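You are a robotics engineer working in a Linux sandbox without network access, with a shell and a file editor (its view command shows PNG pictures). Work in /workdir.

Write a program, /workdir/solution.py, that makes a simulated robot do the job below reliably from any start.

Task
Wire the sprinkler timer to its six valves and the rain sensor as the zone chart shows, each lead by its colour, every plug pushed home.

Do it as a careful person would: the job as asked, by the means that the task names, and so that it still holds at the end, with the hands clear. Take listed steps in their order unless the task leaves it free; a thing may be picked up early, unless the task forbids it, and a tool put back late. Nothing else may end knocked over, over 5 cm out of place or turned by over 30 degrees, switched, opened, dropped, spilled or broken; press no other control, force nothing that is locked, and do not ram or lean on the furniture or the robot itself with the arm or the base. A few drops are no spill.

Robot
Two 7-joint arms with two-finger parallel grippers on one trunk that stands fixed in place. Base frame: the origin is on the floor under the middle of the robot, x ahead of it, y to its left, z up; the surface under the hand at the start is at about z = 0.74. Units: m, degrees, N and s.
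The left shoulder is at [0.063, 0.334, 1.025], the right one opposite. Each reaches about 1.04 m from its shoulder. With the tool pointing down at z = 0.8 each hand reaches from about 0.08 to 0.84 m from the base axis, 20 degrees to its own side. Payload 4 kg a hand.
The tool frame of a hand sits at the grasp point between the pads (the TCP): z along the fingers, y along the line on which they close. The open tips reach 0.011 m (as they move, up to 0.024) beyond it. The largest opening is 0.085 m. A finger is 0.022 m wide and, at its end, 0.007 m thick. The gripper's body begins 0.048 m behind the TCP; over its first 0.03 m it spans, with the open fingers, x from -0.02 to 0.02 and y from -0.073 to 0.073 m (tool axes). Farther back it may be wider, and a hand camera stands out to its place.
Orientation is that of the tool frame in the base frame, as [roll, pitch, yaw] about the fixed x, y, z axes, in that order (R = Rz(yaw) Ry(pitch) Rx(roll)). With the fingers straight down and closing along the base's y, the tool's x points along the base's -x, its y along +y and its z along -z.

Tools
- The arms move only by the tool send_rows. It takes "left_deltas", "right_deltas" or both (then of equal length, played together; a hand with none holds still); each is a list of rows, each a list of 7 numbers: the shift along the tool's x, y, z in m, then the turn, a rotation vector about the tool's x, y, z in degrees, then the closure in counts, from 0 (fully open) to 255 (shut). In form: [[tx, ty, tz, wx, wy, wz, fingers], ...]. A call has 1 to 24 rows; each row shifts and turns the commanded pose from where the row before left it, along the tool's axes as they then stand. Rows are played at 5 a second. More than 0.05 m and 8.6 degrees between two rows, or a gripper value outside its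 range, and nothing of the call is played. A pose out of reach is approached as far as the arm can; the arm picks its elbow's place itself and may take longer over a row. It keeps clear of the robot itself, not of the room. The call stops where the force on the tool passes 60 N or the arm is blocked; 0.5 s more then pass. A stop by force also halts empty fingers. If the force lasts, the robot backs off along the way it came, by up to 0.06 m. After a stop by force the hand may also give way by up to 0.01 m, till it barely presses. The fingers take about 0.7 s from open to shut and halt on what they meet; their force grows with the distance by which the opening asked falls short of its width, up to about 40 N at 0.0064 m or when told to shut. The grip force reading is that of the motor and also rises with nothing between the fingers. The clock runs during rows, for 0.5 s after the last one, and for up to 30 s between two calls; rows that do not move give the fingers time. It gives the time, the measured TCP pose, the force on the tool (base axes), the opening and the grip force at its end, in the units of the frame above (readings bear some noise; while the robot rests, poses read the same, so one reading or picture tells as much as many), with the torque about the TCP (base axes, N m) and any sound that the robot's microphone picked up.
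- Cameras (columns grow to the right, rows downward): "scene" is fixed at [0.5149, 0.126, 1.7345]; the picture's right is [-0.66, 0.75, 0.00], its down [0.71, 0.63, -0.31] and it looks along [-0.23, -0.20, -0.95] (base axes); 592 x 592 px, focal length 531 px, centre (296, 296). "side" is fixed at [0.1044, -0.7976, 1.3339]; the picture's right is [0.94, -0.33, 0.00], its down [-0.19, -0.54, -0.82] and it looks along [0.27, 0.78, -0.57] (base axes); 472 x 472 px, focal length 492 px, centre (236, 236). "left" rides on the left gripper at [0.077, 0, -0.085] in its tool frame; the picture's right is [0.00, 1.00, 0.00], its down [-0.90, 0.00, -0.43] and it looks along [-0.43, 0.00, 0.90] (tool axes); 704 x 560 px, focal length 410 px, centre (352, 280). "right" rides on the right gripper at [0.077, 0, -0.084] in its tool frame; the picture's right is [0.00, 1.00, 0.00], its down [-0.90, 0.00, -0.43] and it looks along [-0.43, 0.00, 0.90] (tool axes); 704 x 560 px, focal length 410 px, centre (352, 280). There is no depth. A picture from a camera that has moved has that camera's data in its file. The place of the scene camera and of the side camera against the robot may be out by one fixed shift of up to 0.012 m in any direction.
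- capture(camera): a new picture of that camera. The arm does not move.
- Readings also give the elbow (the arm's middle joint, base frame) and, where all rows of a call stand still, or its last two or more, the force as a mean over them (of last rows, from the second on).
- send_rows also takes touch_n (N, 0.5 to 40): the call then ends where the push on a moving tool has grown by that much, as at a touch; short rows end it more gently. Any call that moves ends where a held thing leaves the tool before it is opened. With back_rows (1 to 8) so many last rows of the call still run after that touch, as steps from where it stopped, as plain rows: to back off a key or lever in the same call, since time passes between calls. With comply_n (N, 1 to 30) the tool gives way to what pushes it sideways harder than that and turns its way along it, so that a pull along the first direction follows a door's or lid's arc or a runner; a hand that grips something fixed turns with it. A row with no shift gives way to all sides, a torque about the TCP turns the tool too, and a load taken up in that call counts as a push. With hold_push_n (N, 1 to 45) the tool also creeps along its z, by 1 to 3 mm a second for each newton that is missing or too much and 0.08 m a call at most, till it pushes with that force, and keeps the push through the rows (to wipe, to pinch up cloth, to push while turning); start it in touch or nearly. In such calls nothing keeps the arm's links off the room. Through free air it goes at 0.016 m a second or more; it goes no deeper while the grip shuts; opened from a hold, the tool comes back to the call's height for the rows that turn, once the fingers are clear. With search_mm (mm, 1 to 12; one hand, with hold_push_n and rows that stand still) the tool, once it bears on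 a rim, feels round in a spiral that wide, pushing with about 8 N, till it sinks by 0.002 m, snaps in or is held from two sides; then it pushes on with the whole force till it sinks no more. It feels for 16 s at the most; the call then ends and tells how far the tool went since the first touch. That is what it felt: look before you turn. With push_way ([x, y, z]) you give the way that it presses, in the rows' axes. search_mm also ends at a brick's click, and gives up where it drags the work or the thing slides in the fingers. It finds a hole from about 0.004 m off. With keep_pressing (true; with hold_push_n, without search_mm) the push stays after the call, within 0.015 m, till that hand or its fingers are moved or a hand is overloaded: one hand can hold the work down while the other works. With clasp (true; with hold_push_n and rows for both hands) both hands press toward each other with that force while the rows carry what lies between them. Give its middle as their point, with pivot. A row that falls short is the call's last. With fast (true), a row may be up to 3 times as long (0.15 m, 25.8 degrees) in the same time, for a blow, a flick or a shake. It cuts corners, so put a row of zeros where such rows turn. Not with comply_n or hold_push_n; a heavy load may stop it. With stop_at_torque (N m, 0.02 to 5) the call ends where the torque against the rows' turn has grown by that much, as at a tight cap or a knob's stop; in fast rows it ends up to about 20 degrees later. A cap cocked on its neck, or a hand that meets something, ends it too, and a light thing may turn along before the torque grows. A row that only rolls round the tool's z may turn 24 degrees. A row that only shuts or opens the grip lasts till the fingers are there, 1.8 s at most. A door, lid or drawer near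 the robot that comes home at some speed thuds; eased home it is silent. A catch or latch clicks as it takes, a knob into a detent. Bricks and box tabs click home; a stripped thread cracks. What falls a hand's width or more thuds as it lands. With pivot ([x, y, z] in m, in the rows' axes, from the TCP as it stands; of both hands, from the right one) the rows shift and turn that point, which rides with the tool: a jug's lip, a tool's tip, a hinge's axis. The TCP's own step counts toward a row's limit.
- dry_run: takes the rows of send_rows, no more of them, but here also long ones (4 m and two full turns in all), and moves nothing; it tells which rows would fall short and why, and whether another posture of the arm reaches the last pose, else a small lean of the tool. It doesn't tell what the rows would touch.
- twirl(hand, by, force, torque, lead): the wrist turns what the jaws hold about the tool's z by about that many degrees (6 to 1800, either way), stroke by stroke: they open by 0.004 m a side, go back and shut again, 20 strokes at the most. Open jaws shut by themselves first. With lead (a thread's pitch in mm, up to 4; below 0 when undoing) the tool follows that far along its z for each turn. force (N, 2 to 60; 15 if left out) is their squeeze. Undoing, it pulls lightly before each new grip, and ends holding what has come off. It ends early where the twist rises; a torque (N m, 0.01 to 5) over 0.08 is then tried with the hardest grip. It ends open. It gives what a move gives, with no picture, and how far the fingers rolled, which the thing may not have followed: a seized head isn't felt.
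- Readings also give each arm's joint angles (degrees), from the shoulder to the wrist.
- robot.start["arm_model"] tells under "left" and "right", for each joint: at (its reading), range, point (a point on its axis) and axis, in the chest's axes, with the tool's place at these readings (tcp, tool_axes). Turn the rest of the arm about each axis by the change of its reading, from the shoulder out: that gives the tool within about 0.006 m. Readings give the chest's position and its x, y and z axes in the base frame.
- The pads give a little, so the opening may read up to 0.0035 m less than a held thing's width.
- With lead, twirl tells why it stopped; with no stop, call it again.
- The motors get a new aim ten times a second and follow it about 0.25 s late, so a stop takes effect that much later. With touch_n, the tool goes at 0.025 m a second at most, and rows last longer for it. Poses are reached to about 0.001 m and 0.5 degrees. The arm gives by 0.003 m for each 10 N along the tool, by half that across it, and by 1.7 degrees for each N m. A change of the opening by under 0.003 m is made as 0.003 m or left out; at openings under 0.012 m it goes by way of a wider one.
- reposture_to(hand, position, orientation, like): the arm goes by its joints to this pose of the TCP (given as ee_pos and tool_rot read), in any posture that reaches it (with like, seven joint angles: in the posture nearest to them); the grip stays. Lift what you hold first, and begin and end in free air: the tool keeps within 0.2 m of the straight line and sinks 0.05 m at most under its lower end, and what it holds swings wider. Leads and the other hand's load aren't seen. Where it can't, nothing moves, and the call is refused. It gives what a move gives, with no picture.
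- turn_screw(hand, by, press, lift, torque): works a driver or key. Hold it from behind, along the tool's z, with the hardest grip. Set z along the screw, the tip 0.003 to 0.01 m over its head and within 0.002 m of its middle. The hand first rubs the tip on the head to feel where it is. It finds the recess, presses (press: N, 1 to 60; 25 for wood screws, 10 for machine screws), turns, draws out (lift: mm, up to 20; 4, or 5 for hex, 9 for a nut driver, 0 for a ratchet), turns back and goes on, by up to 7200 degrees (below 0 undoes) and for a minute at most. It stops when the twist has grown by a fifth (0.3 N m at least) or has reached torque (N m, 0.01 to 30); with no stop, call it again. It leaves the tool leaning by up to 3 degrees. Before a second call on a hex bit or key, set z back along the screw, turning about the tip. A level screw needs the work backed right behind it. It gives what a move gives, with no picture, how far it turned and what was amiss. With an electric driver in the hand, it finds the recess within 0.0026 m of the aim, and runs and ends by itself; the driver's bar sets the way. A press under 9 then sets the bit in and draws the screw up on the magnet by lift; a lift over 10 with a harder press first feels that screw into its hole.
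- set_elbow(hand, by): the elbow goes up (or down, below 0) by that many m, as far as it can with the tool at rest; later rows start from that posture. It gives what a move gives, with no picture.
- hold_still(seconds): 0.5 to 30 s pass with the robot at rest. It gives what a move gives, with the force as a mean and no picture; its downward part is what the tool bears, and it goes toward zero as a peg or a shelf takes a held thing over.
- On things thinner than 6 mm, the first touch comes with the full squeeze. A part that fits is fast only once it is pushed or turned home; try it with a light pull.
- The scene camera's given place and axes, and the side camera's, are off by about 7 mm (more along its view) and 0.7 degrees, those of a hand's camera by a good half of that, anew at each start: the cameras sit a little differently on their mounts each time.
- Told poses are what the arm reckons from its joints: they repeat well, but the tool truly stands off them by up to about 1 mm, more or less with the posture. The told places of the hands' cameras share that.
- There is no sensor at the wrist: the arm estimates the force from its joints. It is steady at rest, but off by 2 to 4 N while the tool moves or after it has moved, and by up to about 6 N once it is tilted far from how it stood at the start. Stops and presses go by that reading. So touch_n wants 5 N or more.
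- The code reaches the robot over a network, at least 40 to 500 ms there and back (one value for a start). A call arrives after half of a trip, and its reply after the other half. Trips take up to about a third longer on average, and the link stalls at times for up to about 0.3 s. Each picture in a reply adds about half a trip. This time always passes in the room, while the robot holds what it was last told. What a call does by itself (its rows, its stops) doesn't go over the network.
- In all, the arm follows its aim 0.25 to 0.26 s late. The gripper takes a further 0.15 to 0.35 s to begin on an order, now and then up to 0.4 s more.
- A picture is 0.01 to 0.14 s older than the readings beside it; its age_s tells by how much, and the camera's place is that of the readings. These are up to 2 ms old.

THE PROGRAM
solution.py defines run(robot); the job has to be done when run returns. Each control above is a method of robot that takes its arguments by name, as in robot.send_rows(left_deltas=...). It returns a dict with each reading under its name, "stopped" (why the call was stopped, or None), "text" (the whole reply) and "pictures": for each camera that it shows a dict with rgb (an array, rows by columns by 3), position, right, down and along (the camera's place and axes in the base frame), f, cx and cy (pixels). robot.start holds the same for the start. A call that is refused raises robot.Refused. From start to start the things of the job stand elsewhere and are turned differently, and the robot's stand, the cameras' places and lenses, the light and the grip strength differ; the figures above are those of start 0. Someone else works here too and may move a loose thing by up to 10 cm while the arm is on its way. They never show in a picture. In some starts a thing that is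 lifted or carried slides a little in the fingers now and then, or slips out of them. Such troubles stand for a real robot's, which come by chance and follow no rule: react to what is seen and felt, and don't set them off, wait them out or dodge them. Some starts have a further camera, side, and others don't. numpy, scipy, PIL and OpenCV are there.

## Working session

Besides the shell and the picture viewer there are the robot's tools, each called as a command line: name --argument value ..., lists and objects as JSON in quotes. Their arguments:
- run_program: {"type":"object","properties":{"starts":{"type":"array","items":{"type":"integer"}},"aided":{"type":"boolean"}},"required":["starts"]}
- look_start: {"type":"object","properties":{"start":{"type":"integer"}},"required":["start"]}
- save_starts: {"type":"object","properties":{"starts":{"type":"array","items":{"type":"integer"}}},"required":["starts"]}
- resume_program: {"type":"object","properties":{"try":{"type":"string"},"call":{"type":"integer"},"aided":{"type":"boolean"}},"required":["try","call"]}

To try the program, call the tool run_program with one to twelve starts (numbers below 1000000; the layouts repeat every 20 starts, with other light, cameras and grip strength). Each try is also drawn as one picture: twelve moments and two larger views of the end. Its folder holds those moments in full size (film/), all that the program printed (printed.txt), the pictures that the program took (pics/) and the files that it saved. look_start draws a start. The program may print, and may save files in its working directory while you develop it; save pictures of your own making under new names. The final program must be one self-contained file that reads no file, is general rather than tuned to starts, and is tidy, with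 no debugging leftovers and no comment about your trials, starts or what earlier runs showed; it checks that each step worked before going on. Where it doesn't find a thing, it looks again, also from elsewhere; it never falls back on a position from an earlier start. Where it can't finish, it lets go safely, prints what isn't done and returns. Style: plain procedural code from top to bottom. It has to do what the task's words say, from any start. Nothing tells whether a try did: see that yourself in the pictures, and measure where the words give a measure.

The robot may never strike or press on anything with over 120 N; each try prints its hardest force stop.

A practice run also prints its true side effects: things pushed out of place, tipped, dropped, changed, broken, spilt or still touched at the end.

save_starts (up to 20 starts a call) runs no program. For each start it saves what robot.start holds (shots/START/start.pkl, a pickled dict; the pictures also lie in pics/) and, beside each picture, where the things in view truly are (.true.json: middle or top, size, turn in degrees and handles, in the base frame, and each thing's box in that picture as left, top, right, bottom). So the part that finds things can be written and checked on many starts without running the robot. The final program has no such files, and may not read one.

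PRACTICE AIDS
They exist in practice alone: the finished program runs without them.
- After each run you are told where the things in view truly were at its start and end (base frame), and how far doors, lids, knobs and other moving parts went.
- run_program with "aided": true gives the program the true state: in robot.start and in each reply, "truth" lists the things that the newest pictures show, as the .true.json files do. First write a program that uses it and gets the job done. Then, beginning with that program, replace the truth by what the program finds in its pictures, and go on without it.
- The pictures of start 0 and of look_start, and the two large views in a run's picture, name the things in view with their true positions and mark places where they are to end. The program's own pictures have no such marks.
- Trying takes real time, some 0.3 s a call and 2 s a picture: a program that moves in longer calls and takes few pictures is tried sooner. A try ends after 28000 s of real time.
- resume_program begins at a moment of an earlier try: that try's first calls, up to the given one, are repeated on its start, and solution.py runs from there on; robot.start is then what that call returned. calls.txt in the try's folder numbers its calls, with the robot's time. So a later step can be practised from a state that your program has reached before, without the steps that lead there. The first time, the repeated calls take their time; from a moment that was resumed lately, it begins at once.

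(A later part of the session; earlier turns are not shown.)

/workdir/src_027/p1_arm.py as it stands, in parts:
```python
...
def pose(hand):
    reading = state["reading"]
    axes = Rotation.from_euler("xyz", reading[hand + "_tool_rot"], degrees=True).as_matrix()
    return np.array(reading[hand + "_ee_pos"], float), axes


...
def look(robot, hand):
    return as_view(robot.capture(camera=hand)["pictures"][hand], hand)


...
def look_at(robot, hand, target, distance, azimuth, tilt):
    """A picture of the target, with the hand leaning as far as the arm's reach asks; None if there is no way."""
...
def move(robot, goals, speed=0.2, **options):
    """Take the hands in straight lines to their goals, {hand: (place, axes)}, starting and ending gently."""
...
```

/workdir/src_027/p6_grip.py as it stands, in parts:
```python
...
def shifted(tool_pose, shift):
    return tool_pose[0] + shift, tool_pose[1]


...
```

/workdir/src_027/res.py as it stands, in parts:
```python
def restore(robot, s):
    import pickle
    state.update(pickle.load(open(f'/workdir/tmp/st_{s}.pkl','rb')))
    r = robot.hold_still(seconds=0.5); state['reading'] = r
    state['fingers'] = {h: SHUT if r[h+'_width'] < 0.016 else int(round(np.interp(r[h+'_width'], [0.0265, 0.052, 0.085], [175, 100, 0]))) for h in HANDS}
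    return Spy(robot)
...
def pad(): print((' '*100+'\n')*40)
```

View /workdir/runs/028_start7/film.png

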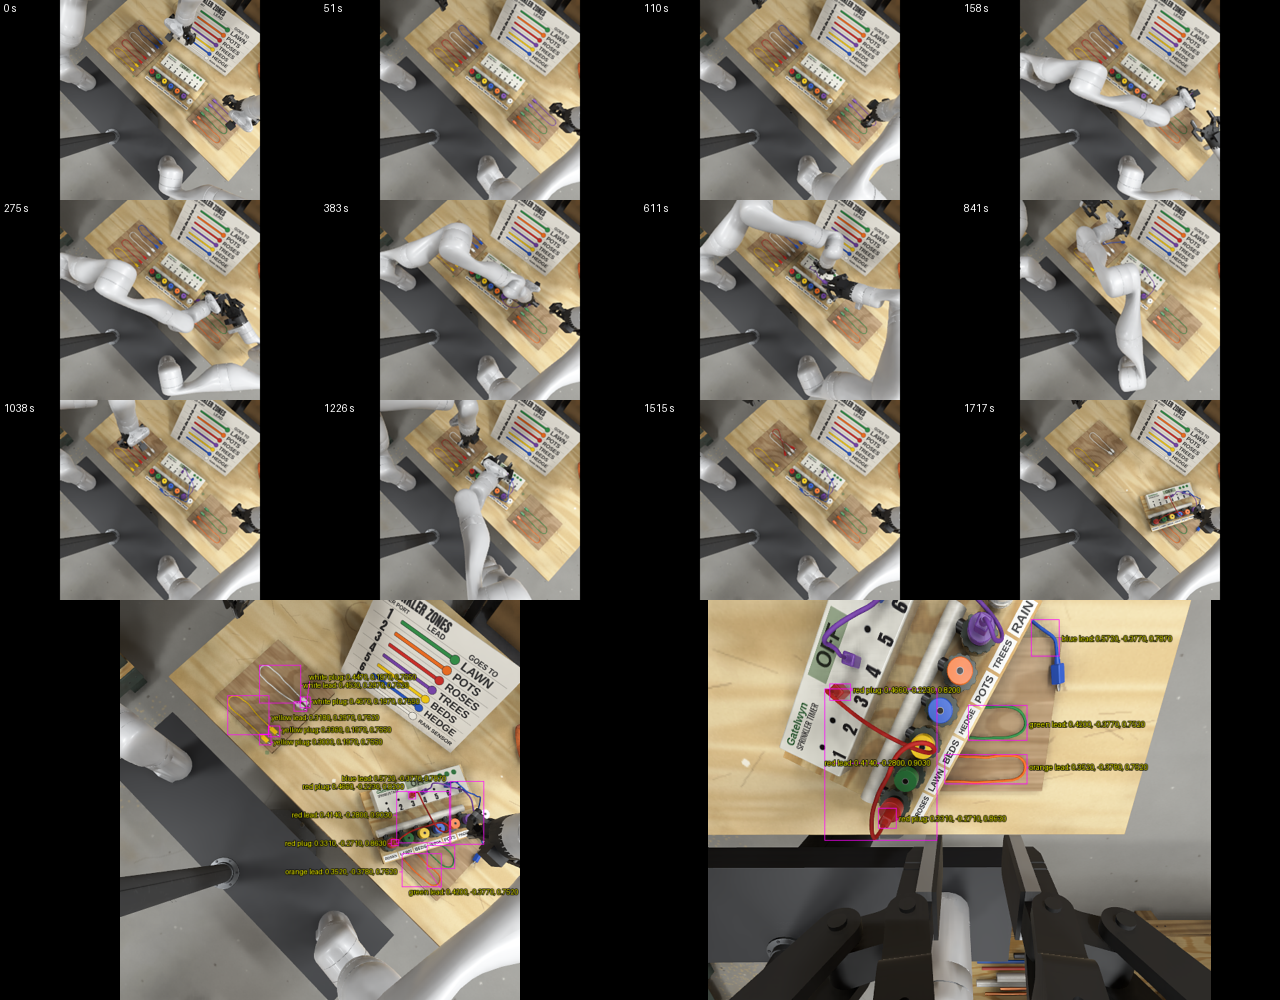

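```bash
cd /workdir && grep -nE "^(==== LEAD|-- |FAILED|RESULT|INJECT|BOARD|FOLLOW|MOVED)" runs/028_start7/printed.txt | cut -c1-170; ls runs/028_start7/film; grep -oE "^[A-Z]{3,}" runs/028_start7/printed.txt | sort | uniq -c
```

```text
23:BOARD {'left': array([ 0.4318, -0.0339,  0.7401,  6.1909]), 'right': array([ 0.4332, -0.0342,  0.7401,  6.1909])} {'left': array([ 0.0027,  0.0013, -0.0009, -0.0016,  
43:==== LEAD purple F2b
44:-- pick
67:-- first_handover
78:-- catch
90:INJECT drop F2b left
99:FAILED catch
100:-- pick
129:-- first_handover
140:-- catch
160:FAILED catch
161:-- catch
181:FAILED catch
182:-- pick
209:FAILED pick
210:-- pick
235:-- first_handover
246:-- catch
266:FAILED catch
267:-- catch
289:-- plug_port
295:FOLLOW 0.9539 [ 0.   0.   0.  -0.2]
331:-- second_handover
339:FAILED second_handover
340:-- second_handover
348:FAILED second_handover
349:-- pick
402:-- first_handover
416:-- plug_valve
420:FOLLOW 0.9624 [ 0.551  -0.4432  0.      0.    ]
465:RESULT F2b purple ['port', 'valve']
466:==== LEAD blue F5
467:-- pick
493:-- first_handover
504:-- catch
522:-- plug_port
528:FOLLOW 0.9282 [ 0.4973  0.0522  0.     -0.2   ]
567:-- second_handover
568:INJECT drop F5 left
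572:FAILED second_handover
573:-- pick
602:FAILED pick
603:-- pick
625:FAILED pick
626:-- pick
648:FAILED pick
649:-- pick
666:FAILED pick
667:-- pick
684:FAILED pick
685:-- pick
707:FAILED pick
708:-- pick
730:FAILED pick
731:RESULT F5 blue ['port']
732:==== LEAD red G4
733:-- pick
757:-- first_handover
760:INJECT fail G4 hand_over
761:FAILED first_handover
762:-- first_handover
765:INJECT fail G4 hand_over
766:FAILED first_handover
767:-- pick
807:FAILED pick
808:-- pick
844:FAILED pick
845:-- pick
881:FAILED pick
882:-- pick
918:FAILED pick
919:-- pick
955:FAILED pick
956:-- pick
991:-- first_handover
1003:-- catch
1025:-- plug_port
1031:FOLLOW 0.8069 [ 0.9416  0.6086  0.     -0.2   ]
1070:-- second_handover
1082:-- plug_valve
1086:FOLLOW 0.6618 [ 0.4973  0.0522  0.     -0.2   ]
1122:RESULT G4 red ['port', 'valve']
00_0s.png
01_51s.png
02_110s.png
03_158s.png
04_275s.png
05_383s.png
06_611s.png
07_841s.png
08_1038s.png
09_1226s.png
10_1515s.png
11_1717s.png
      6 AIM
      1 BOARD
     17 BRUSH
      1 CHART
      7 DANGLE
     22 FAILED
      5 FOLLOW
      4 INJECT
     12 MEET
     20 NEAR
      7 PLAN
     31 PLUGS
      3 RESULT
      5 RIM
      1 SCENARIO
      6 SEAT
      2 STRAY
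```

```bash
cd /workdir && sed -n 1025,1127p runs/028_start7/printed.txt | grep -v "^ *T \[" | cut -c1-170 | grep -v '^ *$'
```

```text
-- plug_port
  #712 1611.8 send l [0.4095, 0.2193, 1.0128] [-179, 50, 100] F [1.2, 0.2, -1.5] w 0.0127 q [-40, 17, -23, 119, -48, 65, -53] 
  #713 1615.6 send l [0.3717, 0.0917, 1.0115] [180, 50, 75] F [0.8, -0.9, -1.9] w 0.0127 q [-23, 23, -33, 112, -42, 63, -58] 
  #713 1615.6 send r [0.478, 0.0084, 1.0624] [-180, -12, -15] F [-0.1, -2.6, -3.6] w 0.0127 q [34, 28, -18, 69, 20, 80, -68] 
  #714 capture right
FOLLOW 0.8069 [ 0.9416  0.6086  0.     -0.2   ]
  #715 1618.6 send l [0.3903, 0.0875, 1.0124] [180, 50, 75] F [2.7, -1.5, -1.8] w 0.0127 q [-22, 25, -32, 109, -42, 64, -60] 
  #715 1618.6 send r [0.4831, 0.0081, 0.933] [180, 0, -15] F [-0.5, -0.8, -2.0] w 0.0127 q [28, 38, -20, 75, 13, 68, -63] 
  #716 1620.2 send r [0.483, 0.0067, 0.8732] [180, 0, -15] F [-0.3, -0.2, -2.5] w 0.0127 q [27, 42, -20, 80, 15, 60, -65] 
  #717 1622.2 send r [0.481, 0.0011, 0.8428] [180, 0, -15] F [-1.0, 0.8, -1.1] w 0.0127 q [27, 44, -19, 84, 16, 55, -66] 
  #718 1623.0 send r [0.4813, 0.0006, 0.8407] [-180, 0, -15] F [-0.7, 1.2, -1.6] w 0.0127 q [27, 44, -19, 84, 16, 55, -65] 
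  #719 1623.7 send r [0.481, 0.001, 0.8387] [-180, 0, -15] F [-0.7, 1.9, -1.6] w 0.0127 q [27, 44, -19, 84, 16, 55, -65] 
  #720 1624.5 send r [0.4808, 0.0008, 0.8371] [-180, 0, -15] F [-0.9, 1.7, -1.8] w 0.0127 q [27, 44, -19, 84, 16, 54, -65] 
  #721 1625.3 send r [0.4809, 0.0011, 0.8347] [-180, 0, -15] F [-0.9, 1.4, -2.5] w 0.0127 q [27, 44, -19, 84, 16, 54, -65] 
  #722 1626.1 send r [0.481, 0.0011, 0.8324] [-180, 0, -15] F [-1.1, 1.4, -2.5] w 0.0127 q [27, 45, -19, 84, 16, 54, -65] 
  #723 1626.9 send r [0.4809, 0.0011, 0.8314] [-180, 0, -15] F [-1.5, 1.5, -2.4] w 0.0127 q [27, 45, -19, 84, 16, 54, -65] 
  #724 1627.7 send r [0.481, 0.0013, 0.8311] [-180, 0, -15] F [-1.9, 1.0, 0.9] w 0.0127 q [27, 45, -19, 84, 16, 54, -65] 
  #725 1628.5 send r [0.4811, 0.0013, 0.8311] [-180, 0, -15] F [-3.2, -0.2, 5.0] w 0.0127 q [27, 45, -19, 84, 16, 54, -65] 
  #726 1629.3 send r [0.4811, 0.0013, 0.8311] [-180, 0, -15] F [-4.1, -1.1, 8.5] w 0.0127 q [27, 45, -19, 84, 16, 54, -65] 
  #727 1630.0 send r [0.4811, 0.0014, 0.8311] [-180, 0, -15] F [-4.8, -1.9, 12.0] w 0.0127 q [27, 45, -19, 84, 16, 54, -65] 
  #728 1630.8 send r [0.4811, 0.0014, 0.8311] [-180, 0, -15] F [-5.7, -2.7, 15.5] w 0.0127 q [27, 45, -19, 84, 16, 54, -65] 
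  #729 1631.6 send r [0.4803, 0.0008, 0.8312] [-180, 0, -15] F [-1.7, 1.2, -2.1] w 0.0127 q [27, 45, -19, 84, 16, 54, -65] 
RIM 8.1385
  #730 1632.4 send r [0.4803, 0.0008, 0.8333] [-180, 0, -15] F [-1.6, 0.2, -2.4] w 0.0127 q [27, 44, -19, 84, 16, 54, -65] 
  #731 1633.2 send r [0.4837, 0.0075, 0.8322] [180, 0, -15] F [-0.7, 0.3, -2.8] w 0.0127 q [28, 45, -18, 83, 16, 55, -66] 
  #732 1639.8 send r [0.4835, 0.0073, 0.8323] [-180, 0, -15] F [0.5, -0.8, -1.5] w 0.0127 q [29, 45, -17, 83, 15, 54, -65] 
  #733 1640.6 send r [0.4835, 0.0072, 0.8325] [-180, 0, -15] F [0.7, -0.7, -1.1] w 0.0127 q [29, 45, -17, 83, 15, 54, -65] 
  #734 capture right
AIM [0. 0. 0.] [ 0.4859 -0.2031  0.1   ] 
  #735 1641.6 send r [0.4832, 0.0074, 0.8305] [-180, 0, -15] F [0.9, -1.1, -1.1] w 0.0127 q [29, 45, -17, 83, 15, 54, -65] 
  #736 1642.4 send r [0.4834, 0.0075, 0.8293] [-180, 0, -15] F [0.1, -1.4, 1.2] w 0.0127 q [29, 45, -17, 83, 15, 54, -65] 
  #737 1643.2 send r [0.4835, 0.0074, 0.8284] [-180, 0, -15] F [-0.1, -1.4, 2.7] w 0.0127 q [29, 45, -17, 83, 15, 54, -65] 
  #738 1643.9 send r [0.4835, 0.0076, 0.8274] [-180, 0, -15] F [-0.7, -1.6, 4.7] w 0.0127 q [29, 45, -17, 83, 15, 54, -65] 
  #739 1644.7 send r [0.4835, 0.0075, 0.8268] [-180, 0, -15] F [-0.8, -2.5, 7.1] w 0.0127 q [29, 46, -17, 83, 15, 54, -65] 
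  #740 1645.5 send r [0.4833, 0.0076, 0.8259] [-180, 0, -15] F [-1.6, -2.8, 8.7] w 0.0127 q [29, 46, -17, 83, 15, 54, -65] 
  #741 1646.3 send r [0.4834, 0.0074, 0.8244] [-180, 0, -15] F [-2.3, -3.2, 9.6] w 0.0127 q [29, 46, -17, 83, 15, 53, -65] 
  #742 1647.1 send r [0.4833, 0.0074, 0.8223] [-180, 0, -15] F [-2.1, -3.5, 10.0] w 0.0127 q [29, 46, -17, 83, 15, 53, -65] ['heard: snap']
  #743 1647.9 send r [0.4834, 0.0073, 0.8218] [-180, 0, -15] F [-2.2, -3.8, 11.7] w 0.0127 q [29, 46, -17, 83, 15, 53, -65] 
  #744 1648.7 send r [0.4834, 0.0073, 0.8218] [-180, 0, -15] F [0.7, -1.0, -0.1] w 0.0127 q [29, 46, -17, 83, 15, 53, -65] 
SEAT True [ 0.3994 -0.0003  1.2615] depth 9.4
  #745 1649.9 send r [0.483, 0.0075, 0.8218] [-180, 0, -15] F [0.2, -1.0, -0.4] w 0.0268 q [29, 46, -17, 83, 15, 53, -65] 
  #746 1651.9 send r [0.4833, 0.0083, 0.8617] [-180, 0, -15] F [-0.9, -0.8, -2.0] w 0.0268 q [29, 43, -18, 81, 14, 58, -64] 
  #747 1654.1 send r [0.4828, 0.0077, 1.0] [180, 0, -15] F [1.3, -0.2, -3.5] w 0.0268 q [29, 35, -18, 68, 11, 79, -61] 
-- second_handover
  #748 1656.1 send r [0.4638, -0.0645, 1.1394] [-160, 0, -15] F [-0.4, 0.8, 0.1] w 0.0268 q [7, 15, -23, 77, -9, 76, -42] 
  #749 1657.7 send r [0.3655, -0.0072, 1.1197] [-140, 0, -15] F [0.8, -1.1, -0.4] w 0.0268 q [1, -2, -26, 108, -38, 52, -23] 
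  #750 1659.0 send r [0.3746, 0.0252, 1.082] [-140, 0, -14] F [-0.4, -3.1, 0.1] w 0.0516 q [4, 4, -29, 110, -38, 42, -24] 
  #751 1661.2 send r [0.3861, 0.0613, 1.0362] [-140, 0, -15] F [-1.0, 0.1, 1.0] w 0.0516 q [8, 12, -33, 112, -35, 29, -27] 
  #752 1662.8 send r [0.3864, 0.0622, 1.0379] [-139, 0, -15] F [0.0, 1.9, 4.1] w 0.0132 q [8, 12, -33, 112, -35, 29, -27] 
  #753 1664.0 send l [0.3909, 0.0872, 1.0128] [180, 50, 75] F [0.6, 0.5, -2.1] w 0.0271 q [-22, 25, -32, 109, -42, 64, -60] 
  #754 1666.2 send l [0.4121, 0.1686, 1.0829] [180, 50, 75] F [1.5, -2.5, -1.5] w 0.0271 q [-30, 22, -29, 97, -38, 83, -62] 
  #755 capture right
  #756 1668.3 send l [0.4121, 0.3095, 1.0837] [180, 50, 75] F [1.3, 0.3, -0.6] w 0.0271 q [-43, 27, -24, 88, -30, 97, -52] 
-- plug_valve
  #757 1670.7 send r [0.3606, 0.0929, 1.0205] [180, -12, 6] F [-1.3, -1.0, -0.9] w 0.0132 q [49, 26, -17, 80, 19, 69, -64] 
  #758 capture right
FOLLOW 0.6618 [ 0.4973  0.0522  0.     -0.2   ]
  #759 1673.5 send r [0.364, 0.0947, 0.9005] [-180, 0, 6] F [-1.8, 0.2, -0.6] w 0.0132 q [43, 38, -19, 83, 13, 61, -58] 
  #760 1675.6 send r [0.3661, 0.0874, 0.8714] [-180, 0, 6] F [1.0, -1.4, -2.1] w 0.0132 q [43, 39, -18, 86, 13, 57, -58] 
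  #761 1676.4 send r [0.3657, 0.0872, 0.8689] [-180, 0, 6] F [0.2, -1.4, -2.2] w 0.0132 q [43, 39, -18, 86, 14, 56, -58] 
  #762 1677.2 send r [0.366, 0.0873, 0.8676] [-180, 0, 6] F [0.2, -1.0, -2.5] w 0.0132 q [43, 40, -18, 86, 14, 56, -58] 
  #763 1678.0 send r [0.3657, 0.0872, 0.8659] [-180, 0, 6] F [-0.2, -0.7, -2.0] w 0.0132 q [43, 40, -18, 86, 14, 56, -58] 
  #764 1678.8 send r [0.366, 0.0873, 0.8636] [-180, 0, 6] F [-0.8, -1.0, -2.2] w 0.0132 q [43, 40, -18, 87, 14, 56, -58] 
  #765 1679.6 send r [0.3657, 0.0874, 0.8625] [-180, 0, 6] F [-1.1, -1.1, -0.3] w 0.0132 q [43, 40, -18, 87, 14, 55, -58] 
  #766 1680.4 send r [0.3657, 0.0874, 0.8625] [-180, 0, 6] F [-2.5, -1.5, 4.0] w 0.0132 q [43, 40, -18, 87, 14, 55, -58] 
  #767 1681.2 send r [0.3657, 0.0875, 0.8625] [-180, 0, 6] F [-2.3, -3.3, 7.6] w 0.0132 q [43, 40, -18, 87, 14, 55, -58] 
  #768 1682.0 send r [0.3657, 0.0874, 0.8625] [-180, 0, 6] F [-3.7, -3.5, 11.1] w 0.0127 q [43, 40, -18, 87, 14, 55, -58] 
  #769 1682.8 send r [0.3657, 0.0875, 0.8625] [-180, 0, 6] F [-0.9, -1.1, -1.0] w 0.0127 q [43, 40, -18, 87, 14, 55, -58] 
RIM 11.4385
  #770 1683.5 send r [0.3666, 0.0867, 0.8645] [-180, 0, 6] F [-0.1, -1.5, -1.6] w 0.0127 q [43, 40, -18, 87, 14, 56, -58] 
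  #771 1684.3 send r [0.3649, 0.0942, 0.8636] [179, 0, 7] F [-0.8, -2.2, -2.2] w 0.0127 q [44, 41, -17, 85, 14, 57, -59] 
  #772 1692.2 send r [0.3644, 0.0946, 0.8638] [180, 0, 7] F [-1.0, -1.2, -1.2] w 0.0127 q [45, 41, -17, 85, 13, 57, -58] 
  #773 1692.9 send r [0.3646, 0.0944, 0.8638] [-180, 0, 6] F [0.1, -0.4, -1.0] w 0.0127 q [44, 40, -17, 86, 13, 56, -58] 
  #774 capture right
AIM [0. 0. 0.] [-0.3677  0.2211  0.1   ] 
  #775 1693.9 send r [0.3655, 0.0937, 0.8616] [-180, 0, 6] F [-0.1, -0.3, -1.3] w 0.0127 q [44, 40, -17, 86, 13, 56, -58] 
  #776 1694.7 send r [0.366, 0.0942, 0.8613] [-180, 0, 6] F [1.6, 0.4, 0.9] w 0.0127 q [44, 40, -17, 86, 13, 55, -58] 
  #777 1695.5 send r [0.3659, 0.0944, 0.8608] [-180, 0, 6] F [1.8, -0.4, 2.6] w 0.0127 q [44, 40, -17, 86, 13, 55, -58] 
  #778 1696.3 send r [0.3659, 0.0944, 0.8601] [-180, 0, 6] F [1.2, -1.4, 5.4] w 0.0127 q [44, 40, -16, 86, 13, 55, -58] 
  #779 1697.0 send r [0.3661, 0.0944, 0.8592] [-180, 0, 6] F [0.9, -1.9, 6.8] w 0.0127 q [44, 40, -16, 86, 13, 55, -58] 
  #780 1697.8 send r [0.3661, 0.0944, 0.8587] [-180, 0, 6] F [0.5, -2.7, 9.7] w 0.0127 q [44, 41, -16, 86, 13, 55, -58] 
  #781 1698.6 send r [0.366, 0.0944, 0.8582] [-180, 0, 6] F [0.0, -3.2, 12.6] w 0.0127 q [44, 41, -16, 86, 13, 55, -58] 
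  #782 1699.4 send r [0.366, 0.0944, 0.8578] [-180, 0, 6] F [-0.5, -4.0, 15.2] w 0.0127 q [44, 41, -16, 86, 13, 55, -58] 
  #783 1700.2 send r [0.3661, 0.0944, 0.8573] [-180, 0, 6] F [-1.7, -4.1, 18.2] w 0.0127 q [44, 41, -16, 86, 13, 55, -58] 
  #784 1701.0 send r [0.3662, 0.0947, 0.8536] [-180, 0, 6] F [-0.1, -3.1, 15.6] w 0.0127 q [44, 41, -16, 86, 13, 55, -58] ['heard: snap']
  #785 1701.8 send r [0.3662, 0.0947, 0.8531] [-180, 0, 6] F [-0.7, -3.6, 17.1] w 0.0127 q [44, 41, -16, 86, 13, 55, -58] 
  #786 1702.6 send r [0.3662, 0.0947, 0.8531] [-180, 0, 6] F [3.9, 3.1, -1.9] w 0.0127 q [44, 41, -16, 86, 13, 55, -58] 
SEAT True [ 1.2813 -0.3852 -2.0385] depth 9.4
  #787 1704.2 send r [0.3658, 0.0949, 0.8529] [-180, 0, 6] F [0.1, 0.3, -2.5] w 0.0264 q [44, 41, -16, 86, 13, 55, -58] 
  #788 1706.2 send r [0.3639, 0.0936, 0.887] [-180, 0, 6] F [-0.4, 0.2, -16.1] w 0.0264 q [44, 38, -17, 84, 12, 60, -57] 
  #789 1708.2 send r [0.3672, 0.0923, 0.9973] [180, 1, 6] F [0.7, -2.3, -21.5] w 0.0268 q [44, 33, -18, 72, 9, 77, -55] 
RESULT G4 red ['port', 'valve']
  #790 1711.8 repo l [0.4203, 0.3594, 1.0801] [180, 0, 0] F [1.1, -2.1, 0.0] w 0.0271 q [-7, 7, -2, 93, 0, 80, 5] 
  #791 1713.0 send r [0.3663, 0.0931, 1.0297] [180, 1, 6] F [2.3, -2.9, -24.0] w 0.0268 q [44, 32, -18, 68, 9, 82, -55] 
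  #792 1716.8 repo r [0.4192, -0.3601, 1.0804] [180, 0, 0] F [-0.8, -1.0, -2.0] w 0.0268 q [-6, 7, -1, 93, 0, 80, 5] ['heard: thud']
```

```bash
cd /workdir && ls runs/028_start7/pics | tail -12; tail -8 runs/028_start7/calls.txt | cut -c1-220
```

```text
776_left.json
776_left.png
779_right.json
779_right.png
799_right.json
799_right.png
820_right.json
820_right.png
823_right.json
823_right.png
840_right.json
840_right.png
789 1701.8 s send_rows
790 1702.6 s send_rows
791 1704.2 s send_rows
792 1706.2 s send_rows
793 1708.2 s send_rows
794 1711.8 s reposture_to
795 1713.0 s send_rows
796 1716.8 s reposture_to
```

```bash
cd /workdir && python -c "
from PIL import Image
ims=[Image.open(f'runs/028_start7/pics/{n}.png').convert('RGB') for n in ('799_right','820_right','823_right','840_right')]
m=Image.new('RGB',(1408,1120))
for i,im in enumerate(ims): m.paste(im,((i%2)*704,(i//2)*560))
m.save('tmp/m.png')"; cat mk.sh; ls src src_027 tmp/*.py; grep -n "def insert" -A22 src/p*.py
```

```text
#!/bin/bash
cd /workdir; cat src/p[0-9]*.py src/dbg.py "$@" > solution.py; python -m py_compile solution.py
tmp/caps.py
tmp/common.py
tmp/d1.py
tmp/d2.py
tmp/d3.py
tmp/d4.py
tmp/d5.py
tmp/d6.py
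tmp/d7.py
tmp/d8.py
tmp/d9.py
tmp/e1.py
tmp/e2.py
tmp/e3.py
tmp/e4.py
tmp/ends.py
tmp/f1.py
tmp/f2.py
tmp/feas.py
tmp/feas2.py
tmp/final_try.py
tmp/fp.py
tmp/lay.py
tmp/mkstate.py
tmp/t1.py
tmp/t10.py
tmp/t11.py
tmp/t12.py
tmp/t2.py
tmp/t3.py
tmp/t4.py
tmp/t5.py
tmp/t6.py
tmp/t7.py
tmp/t8.py
tmp/t9.py
tmp/v.py
tmp/why.py
tmp/why2.py
tmp/why3.py

src:
dbg.py
p0_head.py
p1_arm.py
p2_cam.py
p3_board.py
p4_colour.py
p5_plug.py
p6_grip.py
p7_steps.py
res.py
t_full.py
t_inj.py
t_run.py
t_survey.py
t_x.py

src_027:
dbg.py
p0_head.py
p1_arm.py
p2_cam.py
p3_board.py
p4_colour.py
p5_plug.py
p6_grip.py
p7_steps.py
res.py
t_full.py
t_inj.py
t_run.py
t_survey.py
t_x.py
src/p7_steps.py:149:def insert(robot, lead, end, ahead):
src/p7_steps.py-150-    """The taker pushes its plug home in the lead's port or valve, lets go and rises."""
src/p7_steps.py-151-    taker, pitch = lead["taker"], {"port": PORT_PITCH, "valve": VALVE_PITCH}[end]
src/p7_steps.py-152-    place, axes = rear_grip(socket_of(lead, end) + SEATED_HEIGHT * Z, -Z, ahead)
src/p7_steps.py-153-    if not move(robot, {taker: (place + 0.05 * Z, axes)}, 0.1):
src/p7_steps.py-154-        return False
src/p7_steps.py-155-    for attempt in range(3):
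src/p7_steps.py-156-        if has_plug(taker) and seat(robot, taker, place, axes, pitch, attempt):
src/p7_steps.py-157-            lead["plugged"].append(end)
src/p7_steps.py-158-            set_fingers(robot, taker, NARROW)
src/p7_steps.py-159-            move(robot, {taker: shifted(pose(taker), 0.04 * Z)}, 0.06)
src/p7_steps.py-160-            break
src/p7_steps.py-161-        move(robot, {taker: (np.append(pose(taker)[0][:2], place[2] + 0.022), axes)}, 0.04)
src/p7_steps.py-162-    move(robot, {taker: (np.append(place[:2], 1.0), axes)}, 0.15)
src/p7_steps.py-163-    return end in lead["plugged"]
src/p7_steps.py-164-
src/p7_steps.py-165-
src/p7_steps.py-166-# ---------------------------------------------------------------- the steps for one lead
src/p7_steps.py-167-
src/p7_steps.py-168-def hanging_poses(lead):
src/p7_steps.py-169-    """The poses in which the taker holds the lead up and the feeder holds its hanging plug."""
src/p7_steps.py-170-    centre, pin, ahead = lead["meeting"]
src/p7_steps.py-171-    across = crosswise(lead["feeder"], ahead)
```

View /workdir/tmp/m.png

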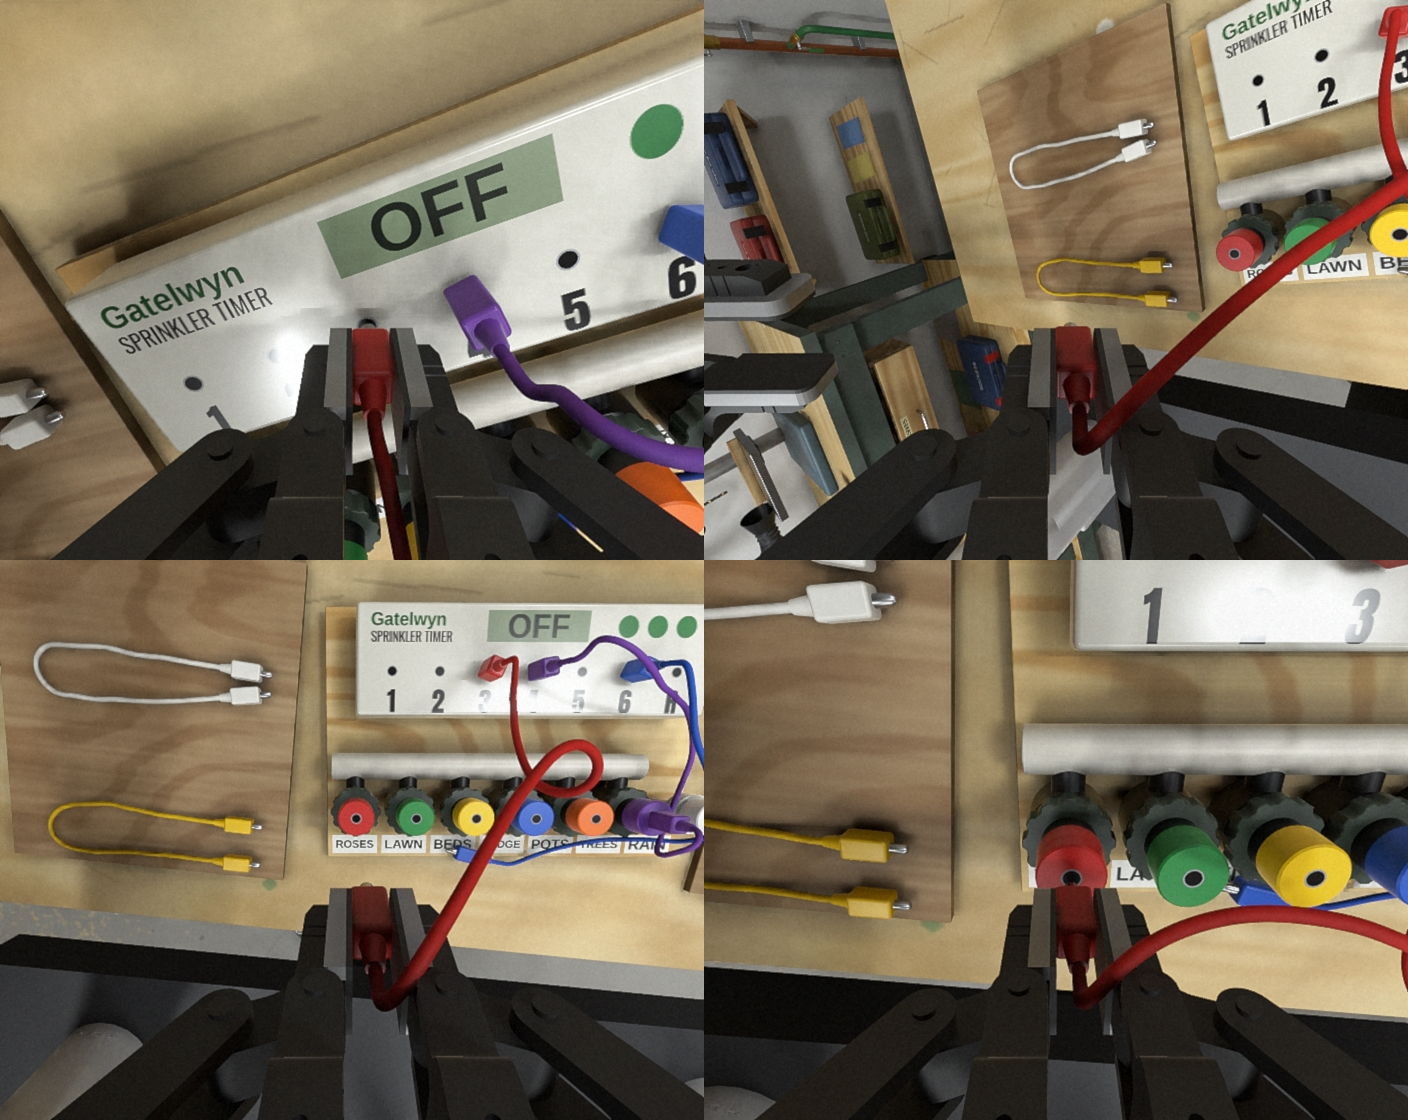

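```bash
cd /workdir && cat src/res.py src/t_x.py src/dbg.py; cat final.py; sed -n 780,797p runs/028_start7/calls.txt
```

```text
def restore(robot, s):
    import pickle
    state.update(pickle.load(open(f'/workdir/tmp/st_{s}.pkl','rb')))
    r = robot.hold_still(seconds=0.5); state['reading'] = r
    state['fingers'] = {h: SHUT if r[h+'_width'] < 0.016 else int(round(np.interp(r[h+'_width'], [0.0265, 0.052, 0.085], [175, 100, 0]))) for h in HANDS}
    return Spy(robot)
COL=['red','green','yellow','blue','orange','purple','white']
def mklead(name, feeder, plugged=()):
    v=COL.index(name); state['colour']=name
    return dict(port=[1,4,0,5,2,3,6].index(v), valve=v, feeder=feeder, taker=OTHER[feeder], plugged=list(plugged))
def pad(): print((' '*100+'\n')*40)

def run(robot):
    robot=restore(robot,101); lead=mklead('orange','right',['port']); B='left'; A='right'
    ahead=heading(state['board'][B][3])
    look_at(robot,A,seat_of(lead,'valve')+0.02*Z,0.28,-100,58)
    global shed_leads
    orig=shed_leads
    def shed_leads(robot,hand,pitch):
        look(robot,A); orig(robot,hand,pitch); look(robot,A)
    insert(robot,lead,'valve',ahead); look(robot,A)
    pad()

np.set_printoptions(precision=4, suppress=True, linewidth=200)
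class Spy:
    def __init__(self, robot):
        self.robot, self.start, self.Refused, self.n = robot, robot.start, robot.Refused, 0
    def __getattr__(self, name):
        def call(**kw):
            try:
                r = getattr(self.robot, name)(**kw)
            except self.Refused as e:
                print('   REFUSED', name, str(e)[:200], {k: np.round(v, 2) if k != 'hand' else v for k, v in kw.items() if 'deltas' not in k}); raise
            self.n += 1
            if name == 'capture':
                print(f'  #{self.n} capture', kw['camera'])
                if 'truth' in r and state.get('colour'):
                    ts = [t for t in r['truth'] if t['name'] == state['colour'] + ' plug']
                    rel = [(h[0], np.round((t['centre'] - pose(h)[0]) @ pose(h)[1] * 1000).tolist()) for t in ts for h in HANDS if state['fingers'][h] == SHUT and np.linalg.norm(t['centre'] - pose(h)[0]) < 0.05]
                    print('        T', [(t['centre'], t.get('tilt')) for t in ts], 'INHAND', rel)
                return r
            hs = [kw['hand']] if 'hand' in kw else [h for h in HANDS if h + '_deltas' in kw]
            ex = [l[:140] for l in r['text'].split('\n') if not l.startswith(('left_', 'right_', 'chest', 'time_s')) and 'joints allow' not in l]
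            for h in hs:
                print(f'  #{self.n} {r["time_s"]} {name[:4]} {h[0]}', r[h + '_ee_pos'], [round(v) for v in r[h + '_tool_rot']], 'F', r[h + '_contact_force'], 'w', r[h + '_width'], 'q', [round(v) for v in r[h + '_joint angles']], ex or '')
            return r
        return call

COL=['red','green','yellow','blue','orange','purple','white']
def dbg(*a): print(*[np.round(x,4) if isinstance(x,(float,np.floating)) else x for x in a])

"""Build the tidy solution.py from src/ without the debugging lines."""
import ast,glob,re,sys
s=''.join(open(f).read() for f in sorted(glob.glob('/workdir/src/p[0-9]*.py')))
L=s.split('\n'); drop=set()
for n in ast.walk(ast.parse(s)):
    if isinstance(n,ast.Expr) and isinstance(n.value,ast.Call) and getattr(n.value.func,'id','')=='dbg':
        drop|=set(range(n.lineno-1,n.end_lineno))
s='\n'.join(l for i,l in enumerate(L) if i not in drop and not l.endswith('# dbg')).rstrip()+'\n'
assert 'dbg' not in s and 'Spy' not in s and 'COL[' not in s
t=ast.parse(s)
loads={n.id for n in ast.walk(t) if isinstance(n,ast.Name) and isinstance(n.ctx,ast.Load)}
for n in t.body:
    names=[n.name] if isinstance(n,ast.FunctionDef) else [x.id for x in ast.walk(n) if isinstance(x,ast.Name) and isinstance(x.ctx,ast.Store)] if isinstance(n,ast.Assign) else [a.asname or a.name for a in n.names] if isinstance(n,(ast.Import,ast.ImportFrom)) else []
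    for x in names:
        if x not in loads and x!='run': print('unused',x)
    if isinstance(n,ast.FunctionDef):
        st={x.id for x in ast.walk(n) if isinstance(x,ast.Name) and isinstance(x.ctx,ast.Store)}|{a.arg for a in n.args.args}
        ld={x.id for x in ast.walk(n) if isinstance(x,ast.Name) and isinstance(x.ctx,ast.Load)}
        for x in st-ld-{'_'}: print('unused local',n.name,x)
for i,l in enumerate(s.split('\n')):
    if len(l)>120: print('long',i+1,len(l))
open(sys.argv[1] if len(sys.argv)>1 else '/workdir/solution.py','w').write(s)
print(len(s.split('\n')),'lines')
780 1694.7 s send_rows
781 1695.5 s send_rows
782 1696.3 s send_rows
783 1697.0 s send_rows
784 1697.8 s send_rows
785 1698.6 s send_rows
786 1699.4 s send_rows
787 1700.2 s send_rows
788 1701.0 s send_rows
789 1701.8 s send_rows
790 1702.6 s send_rows
791 1704.2 s send_rows
792 1706.2 s send_rows
793 1708.2 s send_rows
794 1711.8 s reposture_to
795 1713.0 s send_rows
796 1716.8 s reposture_to
```

```bash
cd /workdir && cat src/p7_steps.py | sed -n 85,200p; cat src/p1_arm.py | sed -n 85,170p
```

```text
def aim_offsets():
    """Offsets in tool axes that cover the ground round a socket, likeliest first."""
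    lattice = [0.003 * np.array([i + j / 2, 0.8 * j, 0]) for i in range(-4, 5) for j in range(-2, 3)]
    return sorted(lattice, key=lambda offset: np.hypot(offset[0], 1.3 * offset[1]))[:21]


def press(robot, hand, lowest, firm_below=0):
    """Press down in short, yielding steps till the plug snaps home or sinks no more, then ease off.

    Below the height firm_below, the press goes on up to its full force even where the plug has stopped."""
    step = {hand + "_deltas": [[0, 0, 0.002, 0, 0, 0, SHUT]], "comply_n": 3}
    idle, trace, home = state["reading"][hand + "_contact_force"][2], [], False
    aimed = height = pose(hand)[0][2]
    while has_plug(hand) and height > lowest:
        push = note(robot.send_rows(**step))[hand + "_contact_force"][2] - idle
        aimed, height = aimed - 0.002, pose(hand)[0][2]
        stalled = any(3 < old < push - 7 and then - height < 0.00007 * (push - old) for then, old in trace)
        trace.append((height, push))
        if home or push > 50 or state["reading"]["stopped"]:
            home = home or heard("snap")
            break
        home = heard("snap")
        if stalled and height > firm_below and not home:
            break
    if not state["reading"]["stopped"]:
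        note(robot.send_rows(**{hand + "_deltas": [[0, 0, float(aimed - height), 0, 0, 0, SHUT]]}))
    return home


def shed_leads(robot, hand, pitch):
    """Take the plug round its socket, just above the rim, so that any lead caught under it slips off."""
    angles = np.radians(np.arange(0, 541, 30))
    ring = np.column_stack([np.cos(angles), np.sin(angles)]) * [0.016, min(0.016, pitch - 0.027)]
    shifts = np.diff(np.vstack([[0, 0], ring, [0, 0]]), axis=0)
    rows = [[*map(float, shift), 0, 0, 0, 0, SHUT] for shift in shifts]
    note(robot.send_rows(**{hand + "_deltas": rows}, touch_n=12))


def seat(robot, hand, place, axes, pitch, attempt):
    """Feel the height of a socket's rim with the pin, clear the way, find the hole and push the plug home."""
    move(robot, {hand: (place + 0.007 * (-1) ** attempt * axes[:, 1] + 0.02 * Z, axes)}, 0.05)
    if press(robot, hand, place[2] - 0.012):
        return True
    rim = pose(hand)[0][2]
    dbg("RIM", (rim - place[2]) * 1000)
    if rim < place[2]:
        return False
    for count, offset in enumerate(aim_offsets()):
        aim = np.append((place + axes @ offset)[:2], rim + 0.0012), axes
        move(robot, {hand: shifted(pose(hand), 0.002 * Z)}, 0.04)
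        move(robot, {hand: aim}, 0.04)
        if count == 0:
            shed_leads(robot, hand, pitch)
            move(robot, {hand: aim}, 0.04)
        dbg("AIM", offset * 1000, (pose(hand)[0] - aim[0]) * 1000, count == 0 and look(robot, hand) and "")
        home = press(robot, hand, rim - 0.02, rim - (0.0065 if attempt < 2 else 0.0015))
        dbg("SEAT", home, (pose(hand)[0] - place) @ axes * 1000, "depth", (rim - pose(hand)[0][2]) * 1000)
        if home or not has_plug(hand) or pose(hand)[0][2] < rim - 0.0015:
            return home
    return False


def insert(robot, lead, end, ahead):
    """The taker pushes its plug home in the lead's port or valve, lets go and rises."""
    taker, pitch = lead["taker"], {"port": PORT_PITCH, "valve": VALVE_PITCH}[end]
    place, axes = rear_grip(socket_of(lead, end) + SEATED_HEIGHT * Z, -Z, ahead)
    if not move(robot, {taker: (place + 0.05 * Z, axes)}, 0.1):
        return False
    for attempt in range(3):
        if has_plug(taker) and seat(robot, taker, place, axes, pitch, attempt):
            lead["plugged"].append(end)
            set_fingers(robot, taker, NARROW)
            move(robot, {taker: shifted(pose(taker), 0.04 * Z)}, 0.06)
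            break
        move(robot, {taker: (np.append(pose(taker)[0][:2], place[2] + 0.022), axes)}, 0.04)
    move(robot, {taker: (np.append(place[:2], 1.0), axes)}, 0.15)
    return end in lead["plugged"]


# ---------------------------------------------------------------- the steps for one lead

def hanging_poses(lead):
    """The poses in which the taker holds the lead up and the feeder holds its hanging plug."""
    centre, pin, ahead = lead["meeting"]
    across = crosswise(lead["feeder"], ahead)
    hanging = centre - HANG_BEHIND * ahead - 0.011 * Z + 0.002 * across
    return hanging, {lead["taker"]: shifted(rear_grip(centre, pin, ahead), HANG_LIFT * Z),
                     lead["feeder"]: catch_grip(hanging, -Z, across)}


def lay_down(robot, lead, hand):
    """Bring the plug in this hand down on the table beside the board, leaning as far as the arm's reach asks."""
    board, port = state["board"][hand], socket_of(lead, "port")
    side = np.sign(port[1] - board[1]) if lead["plugged"] else SIDE[lead["feeder"]]
    spot = board[:3] + [0.05, 0.23 * side, 0.035]
    outward = spot - state["start"]["arm_model"][hand]["point"][1]
    for lean in range(0, 61, 10):
        down = turn(np.cross(outward, Z), lean) @ -Z
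        axes = frame(down, SIDE[hand] * Y if hand == lead["feeder"] else X)
        above = np.append(spot[:2], max(pose(hand)[0][2], 0.92))
        if posture(hand, above, axes) is not None:
            break
    park(robot, OTHER[hand])
    move(robot, {hand: (above, axes)}, 0.1)
    move(robot, {hand: (spot, axes)}, 0.08, touch_n=11)


def let_go(robot, lead):
    """Lay whatever the hands hold on the table, and open them."""
    feeder = lead["feeder"]
    if all(map(holds, HANDS)):
        move(robot, hanging_poses(lead)[1], 0.1)
        set_fingers(robot, feeder, HALF_OPEN)
        move(robot, {feeder: backed(pose(feeder), 0.11)}, 0.1)


def look(robot, hand):
    return as_view(robot.capture(camera=hand)["pictures"][hand], hand)


def viewpoint(target, distance, azimuth, tilt):
    """The tool pose whose camera looks at a target from this distance, azimuth and tilt off the vertical."""
    back = turn(heading(azimuth + 90), tilt) @ Z
    axes = frame(-back, heading(azimuth)) @ turn(Y, CAMERA_TILT)
    return target + distance * back - axes @ CAMERA_PLACE, axes


def look_at(robot, hand, target, distance, azimuth, tilt):
    """A picture of the target, with the hand leaning as far as the arm's reach asks; None if there is no way."""
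    place, axes = viewpoint(target, distance, azimuth, tilt)
    shoulder = state["start"]["arm_model"][hand]["point"][1]
    for lean in (0, 8, -8, 16, -16, 24, -24, 32, -32):
        leaning = turn(np.cross(Z, shoulder - target), lean)
        if swing(robot, hand, target + leaning @ (place - target), leaning @ axes):
            note(robot.hold_still(seconds=0.5))
            return look(robot, hand)
    return None


def move(robot, goals, speed=0.2, **options):
    """Take the hands in straight lines to their goals, {hand: (place, axes)}, starting and ending gently."""
    paths = {}
    for hand, (place, axes) in goals.items():
        now_place, now_axes = pose(hand)
        paths[hand] = now_axes, place - now_place, Rotation.from_matrix(now_axes.T @ axes).as_rotvec()
    steps = max(max(np.linalg.norm(shift) / (0.2 * speed), np.degrees(np.linalg.norm(twist)) / 8)
                for _, shift, twist in paths.values())
    pace = np.convolve(np.ones(int(steps) + 1), np.ones(min(4, int(steps) + 1)))
    done = np.append(0, np.cumsum(pace)) / pace.sum()
    rows = {hand: [[*map(float, shift * share @ axes @ Rotation.from_rotvec(twist * before).as_matrix()),
                    *map(float, np.degrees(twist * share)), state["fingers"][hand]]
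                   for before, share in zip(done, np.diff(done))]
            for hand, (axes, shift, twist) in paths.items()}
    held = sum(map(has_plug, HANDS))
    for first in range(0, len(done) - 1, 24):
        reply = note(robot.send_rows(**{hand + "_deltas": rows[hand][first:first + 24] for hand in rows}, **options))
        if reply["stopped"]:
            return sum(map(has_plug, HANDS)) < held and move(robot, goals, speed, **options)
    return all(arrived(hand, *goals[hand]) for hand in goals)


def roll(robot, hand, axes):
    """Make a wide turn of a hand on the spot by the joints, which keeps the elbow up and the wrist off its stop."""
    return angle_to(hand, axes) < 40 or swing(robot, hand, pose(hand)[0], axes)


def lift(robot, hand, goal, speed=0.05):
    """Raise a hand to a goal; if it feels a pull on the way, as from a snagged lead, it comes back down."""
    start = pose(hand)
    if move(robot, {hand: goal}, speed, touch_n=11):
        return True
    move(robot, {hand: start}, 0.05)
    return False


def set_fingers(robot, hand, closure):
    state["fingers"][hand] = closure
    note(robot.send_rows(**{hand + "_deltas": [[0, 0, 0, 0, 0, 0, closure]]}))


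def holds(hand):
    return state["fingers"][hand] == SHUT and state["reading"][hand + "_width"] > 0.002


def has_plug(hand):
    return holds(hand) and 0.011 < state["reading"][hand + "_width"] < 0.015
```

```bash
cd /workdir && cat > tmp/pulls.py <<'E'
import re,glob,sys
import numpy as np
rel=[]
for f in sorted(glob.glob('runs/0[12]*_start*/printed.txt')):
    L=open(f).read().split('\n'); step=None
    for i,l in enumerate(L):
        if l.startswith('-- '): step=l[3:]
        if l.startswith('SEAT True'):
            c=[x for x in L[i+1:i+6] if re.match(r'\s+#\d+ [\d.]+ send',x)][:3]
            F=[eval(re.search(r'F (\[[^\]]*\])',x).group(1)) for x in c]
            if len(F)==3:
                rel.append((f[5:-12],step,F[0][2],F[1][2],F[2][2],i))
print(len(rel))
a=np.array([r[2:5] for r in rel]); d=a[:,1:]-a[:,:1]
print(np.percentile(d,[0,1,5,50,95,100],axis=0))
for r,x in zip(rel,d):
    if x.min()<-5: print(r)
print('--- all pulls')
for f in sorted(glob.glob('runs/02[3-8]_start*/printed.txt')):
    step=None
    for i,l in enumerate(open(f)):
        if l.startswith('-- '): step=l[3:].strip()
        m=re.match(r'\s+#(\d+) [\d.]+ (\w+) (\w) .* F (\[[^\]]*\])',l)
        if m:
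            F=eval(m.group(4))
            if F[2]<-10 or np.hypot(F[0],F[1])>16: print(f[5:-12],i+1,step,m.group(1),m.group(2),m.group(3),F, 'thud' in l)
E
python tmp/pulls.py | cut -c1-150 | head -120
```

```text
491
[[-13.6  -19.  ]
 [ -3.83  -4.11]
 [ -3.2   -3.2 ]
 [ -1.3   -1.2 ]
 [  0.65   0.7 ]
 [  2.1    2.4 ]]
('028_start7', 'plug_valve', -2.5, -16.1, -21.5, 1117)
--- all pulls
023_start109 899 catch 739 send r [-2.9, -5.7, -21.3] False
023_start109 901 catch 741 send r [-2.1, -3.4, -21.3] False
023_start109 902 catch 742 send r [-1.1, -2.9, -25.0] False
023_start109 903 catch 743 send r [-1.0, -4.3, -24.8] False
023_start109 904 catch 744 send r [-0.9, -4.3, -24.8] False
023_start109 905 catch 745 send r [-0.5, 1.4, -18.0] False
023_start116 630 plug_port 519 send l [-3.3, -2.8, -16.5] False
023_start116 631 plug_port 520 send l [-0.9, 8.1, -10.2] False
023_start116 635 plug_port 522 send l [1.4, 8.7, -10.2] False
023_start116 639 plug_port 524 send l [1.3, 9.4, -10.2] False
023_start116 645 plug_port 526 send l [0.4, 8.5, -11.1] False
023_start116 649 plug_port 528 send l [0.3, 8.4, -11.4] False
023_start116 653 plug_port 530 send l [-0.3, 6.7, -10.9] False
025_start8 389 first_handover 315 send r [-6.9, -18.1, 9.0] False
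025_start8 398 first_handover 322 send r [-9.2, -13.2, 14.6] False
026_start1 364 first_handover 253 send l [3.8, 18.9, -1.4] False
026_start2 618 first_handover 427 send l [17.3, 4.0, 13.3] False
026_start4 828 second_handover 595 send r [-7.5, -17.6, 2.3] False
026_start4 837 second_handover 602 send r [-7.4, -27.0, 4.2] False
026_start6 644 first_handover 508 send l [2.0, 38.0, 15.1] False
026_start6 645 first_handover 509 send l [-0.8, 39.8, 15.2] False
026_start6 646 first_handover 510 send l [0.1, 40.7, 16.0] False
026_start6 647 first_handover 511 send l [1.5, 27.0, 13.7] False
026_start6 648 first_handover 512 send l [8.0, 27.7, 17.3] False
026_start6 649 first_handover 513 send l [-0.9, 46.0, 27.6] False
028_start12 837 catch 557 send l [6.9, -15.8, 37.3] False
028_start14 262 catch 188 send l [-1.5, 4.0, -10.6] False
028_start14 263 catch 189 send l [-0.9, 2.1, -11.5] False
028_start14 330 catch 233 send l [-2.7, 3.8, -11.7] False
028_start14 340 catch 240 send l [-0.2, 4.0, -12.1] False
028_start7 1120 plug_valve 788 send r [-0.4, 0.2, -16.1] False
028_start7 1121 plug_valve 789 send r [0.7, -2.3, -21.5] False
028_start7 1124 plug_valve 791 send r [2.3, -2.9, -24.0] False
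```

```bash
cd /workdir && cat > src/t_x.py <<'E'

def run(robot):
    robot=restore(robot,101); B='right'; A='left'
    p=pose(B)[0]
    def views():
        for az,tilt in ((60,70),(100,72),(150,65)):
            look_at(robot,A,p+0.02*Z,0.2,az,tilt)
    views(); look(robot,B)
    print('up', move(robot,{B:shifted(pose(B),0.04*Z)},0.06,touch_n=8))
    views(); look(robot,B)
    pad()
E
ls tmp/st_*; ./mk.sh src/res.py src/t_x.py
```

```text
tmp/st_101.pkl
tmp/st_102.pkl
tmp/st_103.pkl
tmp/st_104.pkl
```

resume_program --try "028_start7" --call 791 --aided true

```text
start 7: the program ran to its end; ended at 1734 s after 95 calls; force stops 0; side effects: none; picture: runs/029_start7/film.png
truly, at the start (base frame, m): orange lead middle [0.352, -0.378, 0.752]; orange plug middle [0.334, -0.277, 0.755], turned -162.0 degrees; orange plug middle [0.37, -0.277, 0.755], turned -54.0 degrees; yellow lead middle [0.318, 0.297, 0.752]; yellow plug middle [0.3, 0.197, 0.755], turned -106.0 degrees; yellow plug middle [0.336, 0.197, 0.755], turned -66.0 degrees; red lead middle [0.386, 0.298, 0.752]; red plug middle [0.368, 0.197, 0.755], turned -49.0 degrees; red plug middle [0.404, 0.197, 0.755], turned -82.0 degrees; white lead middle [0.454, 0.298, 0.752]; white plug middle [0.436, 0.197, 0.755], turned -72.0 degrees; white plug middle [0.472, 0.197, 0.755], turned -30.0 degrees; green lead middle [0.42, -0.377, 0.752]; green plug middle [0.402, -0.277, 0.755], turned -77.0 degrees; green plug middle [0.438, -0.277, 0.755], turned 2.0 degrees; blue lead middle [0.522, 0.298, 0.752]
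truly, at the end (base frame, m): orange lead middle [0.352, -0.378, 0.752]; orange plug middle [0.334, -0.277, 0.755], turned 13.0 degrees; orange plug middle [0.37, -0.277, 0.755], turned 11.0 degrees; yellow lead middle [0.318, 0.297, 0.752]; yellow plug middle [0.3, 0.197, 0.755], turned -152.0 degrees; yellow plug middle [0.336, 0.197, 0.755], turned -133.0 degrees; red lead middle [0.451, 0.3, 0.756]; red plug middle [0.482, 0.207, 0.756], turned -68.0 degrees; red plug middle [0.427, 0.201, 0.756], turned -105.0 degrees; white lead middle [0.455, 0.297, 0.752]; white plug middle [0.443, 0.195, 0.756], turned 92.0 degrees; white plug middle [0.467, 0.197, 0.755], turned 88.0 degrees; green lead middle [0.42, -0.378, 0.752]; green plug middle [0.402, -0.277, 0.755], turned 70.0 degrees; green plug middle [0.437, -0.278, 0.755], turned -42.0 degrees; blue lead middle [0.39, -0.118, 0.806]
```

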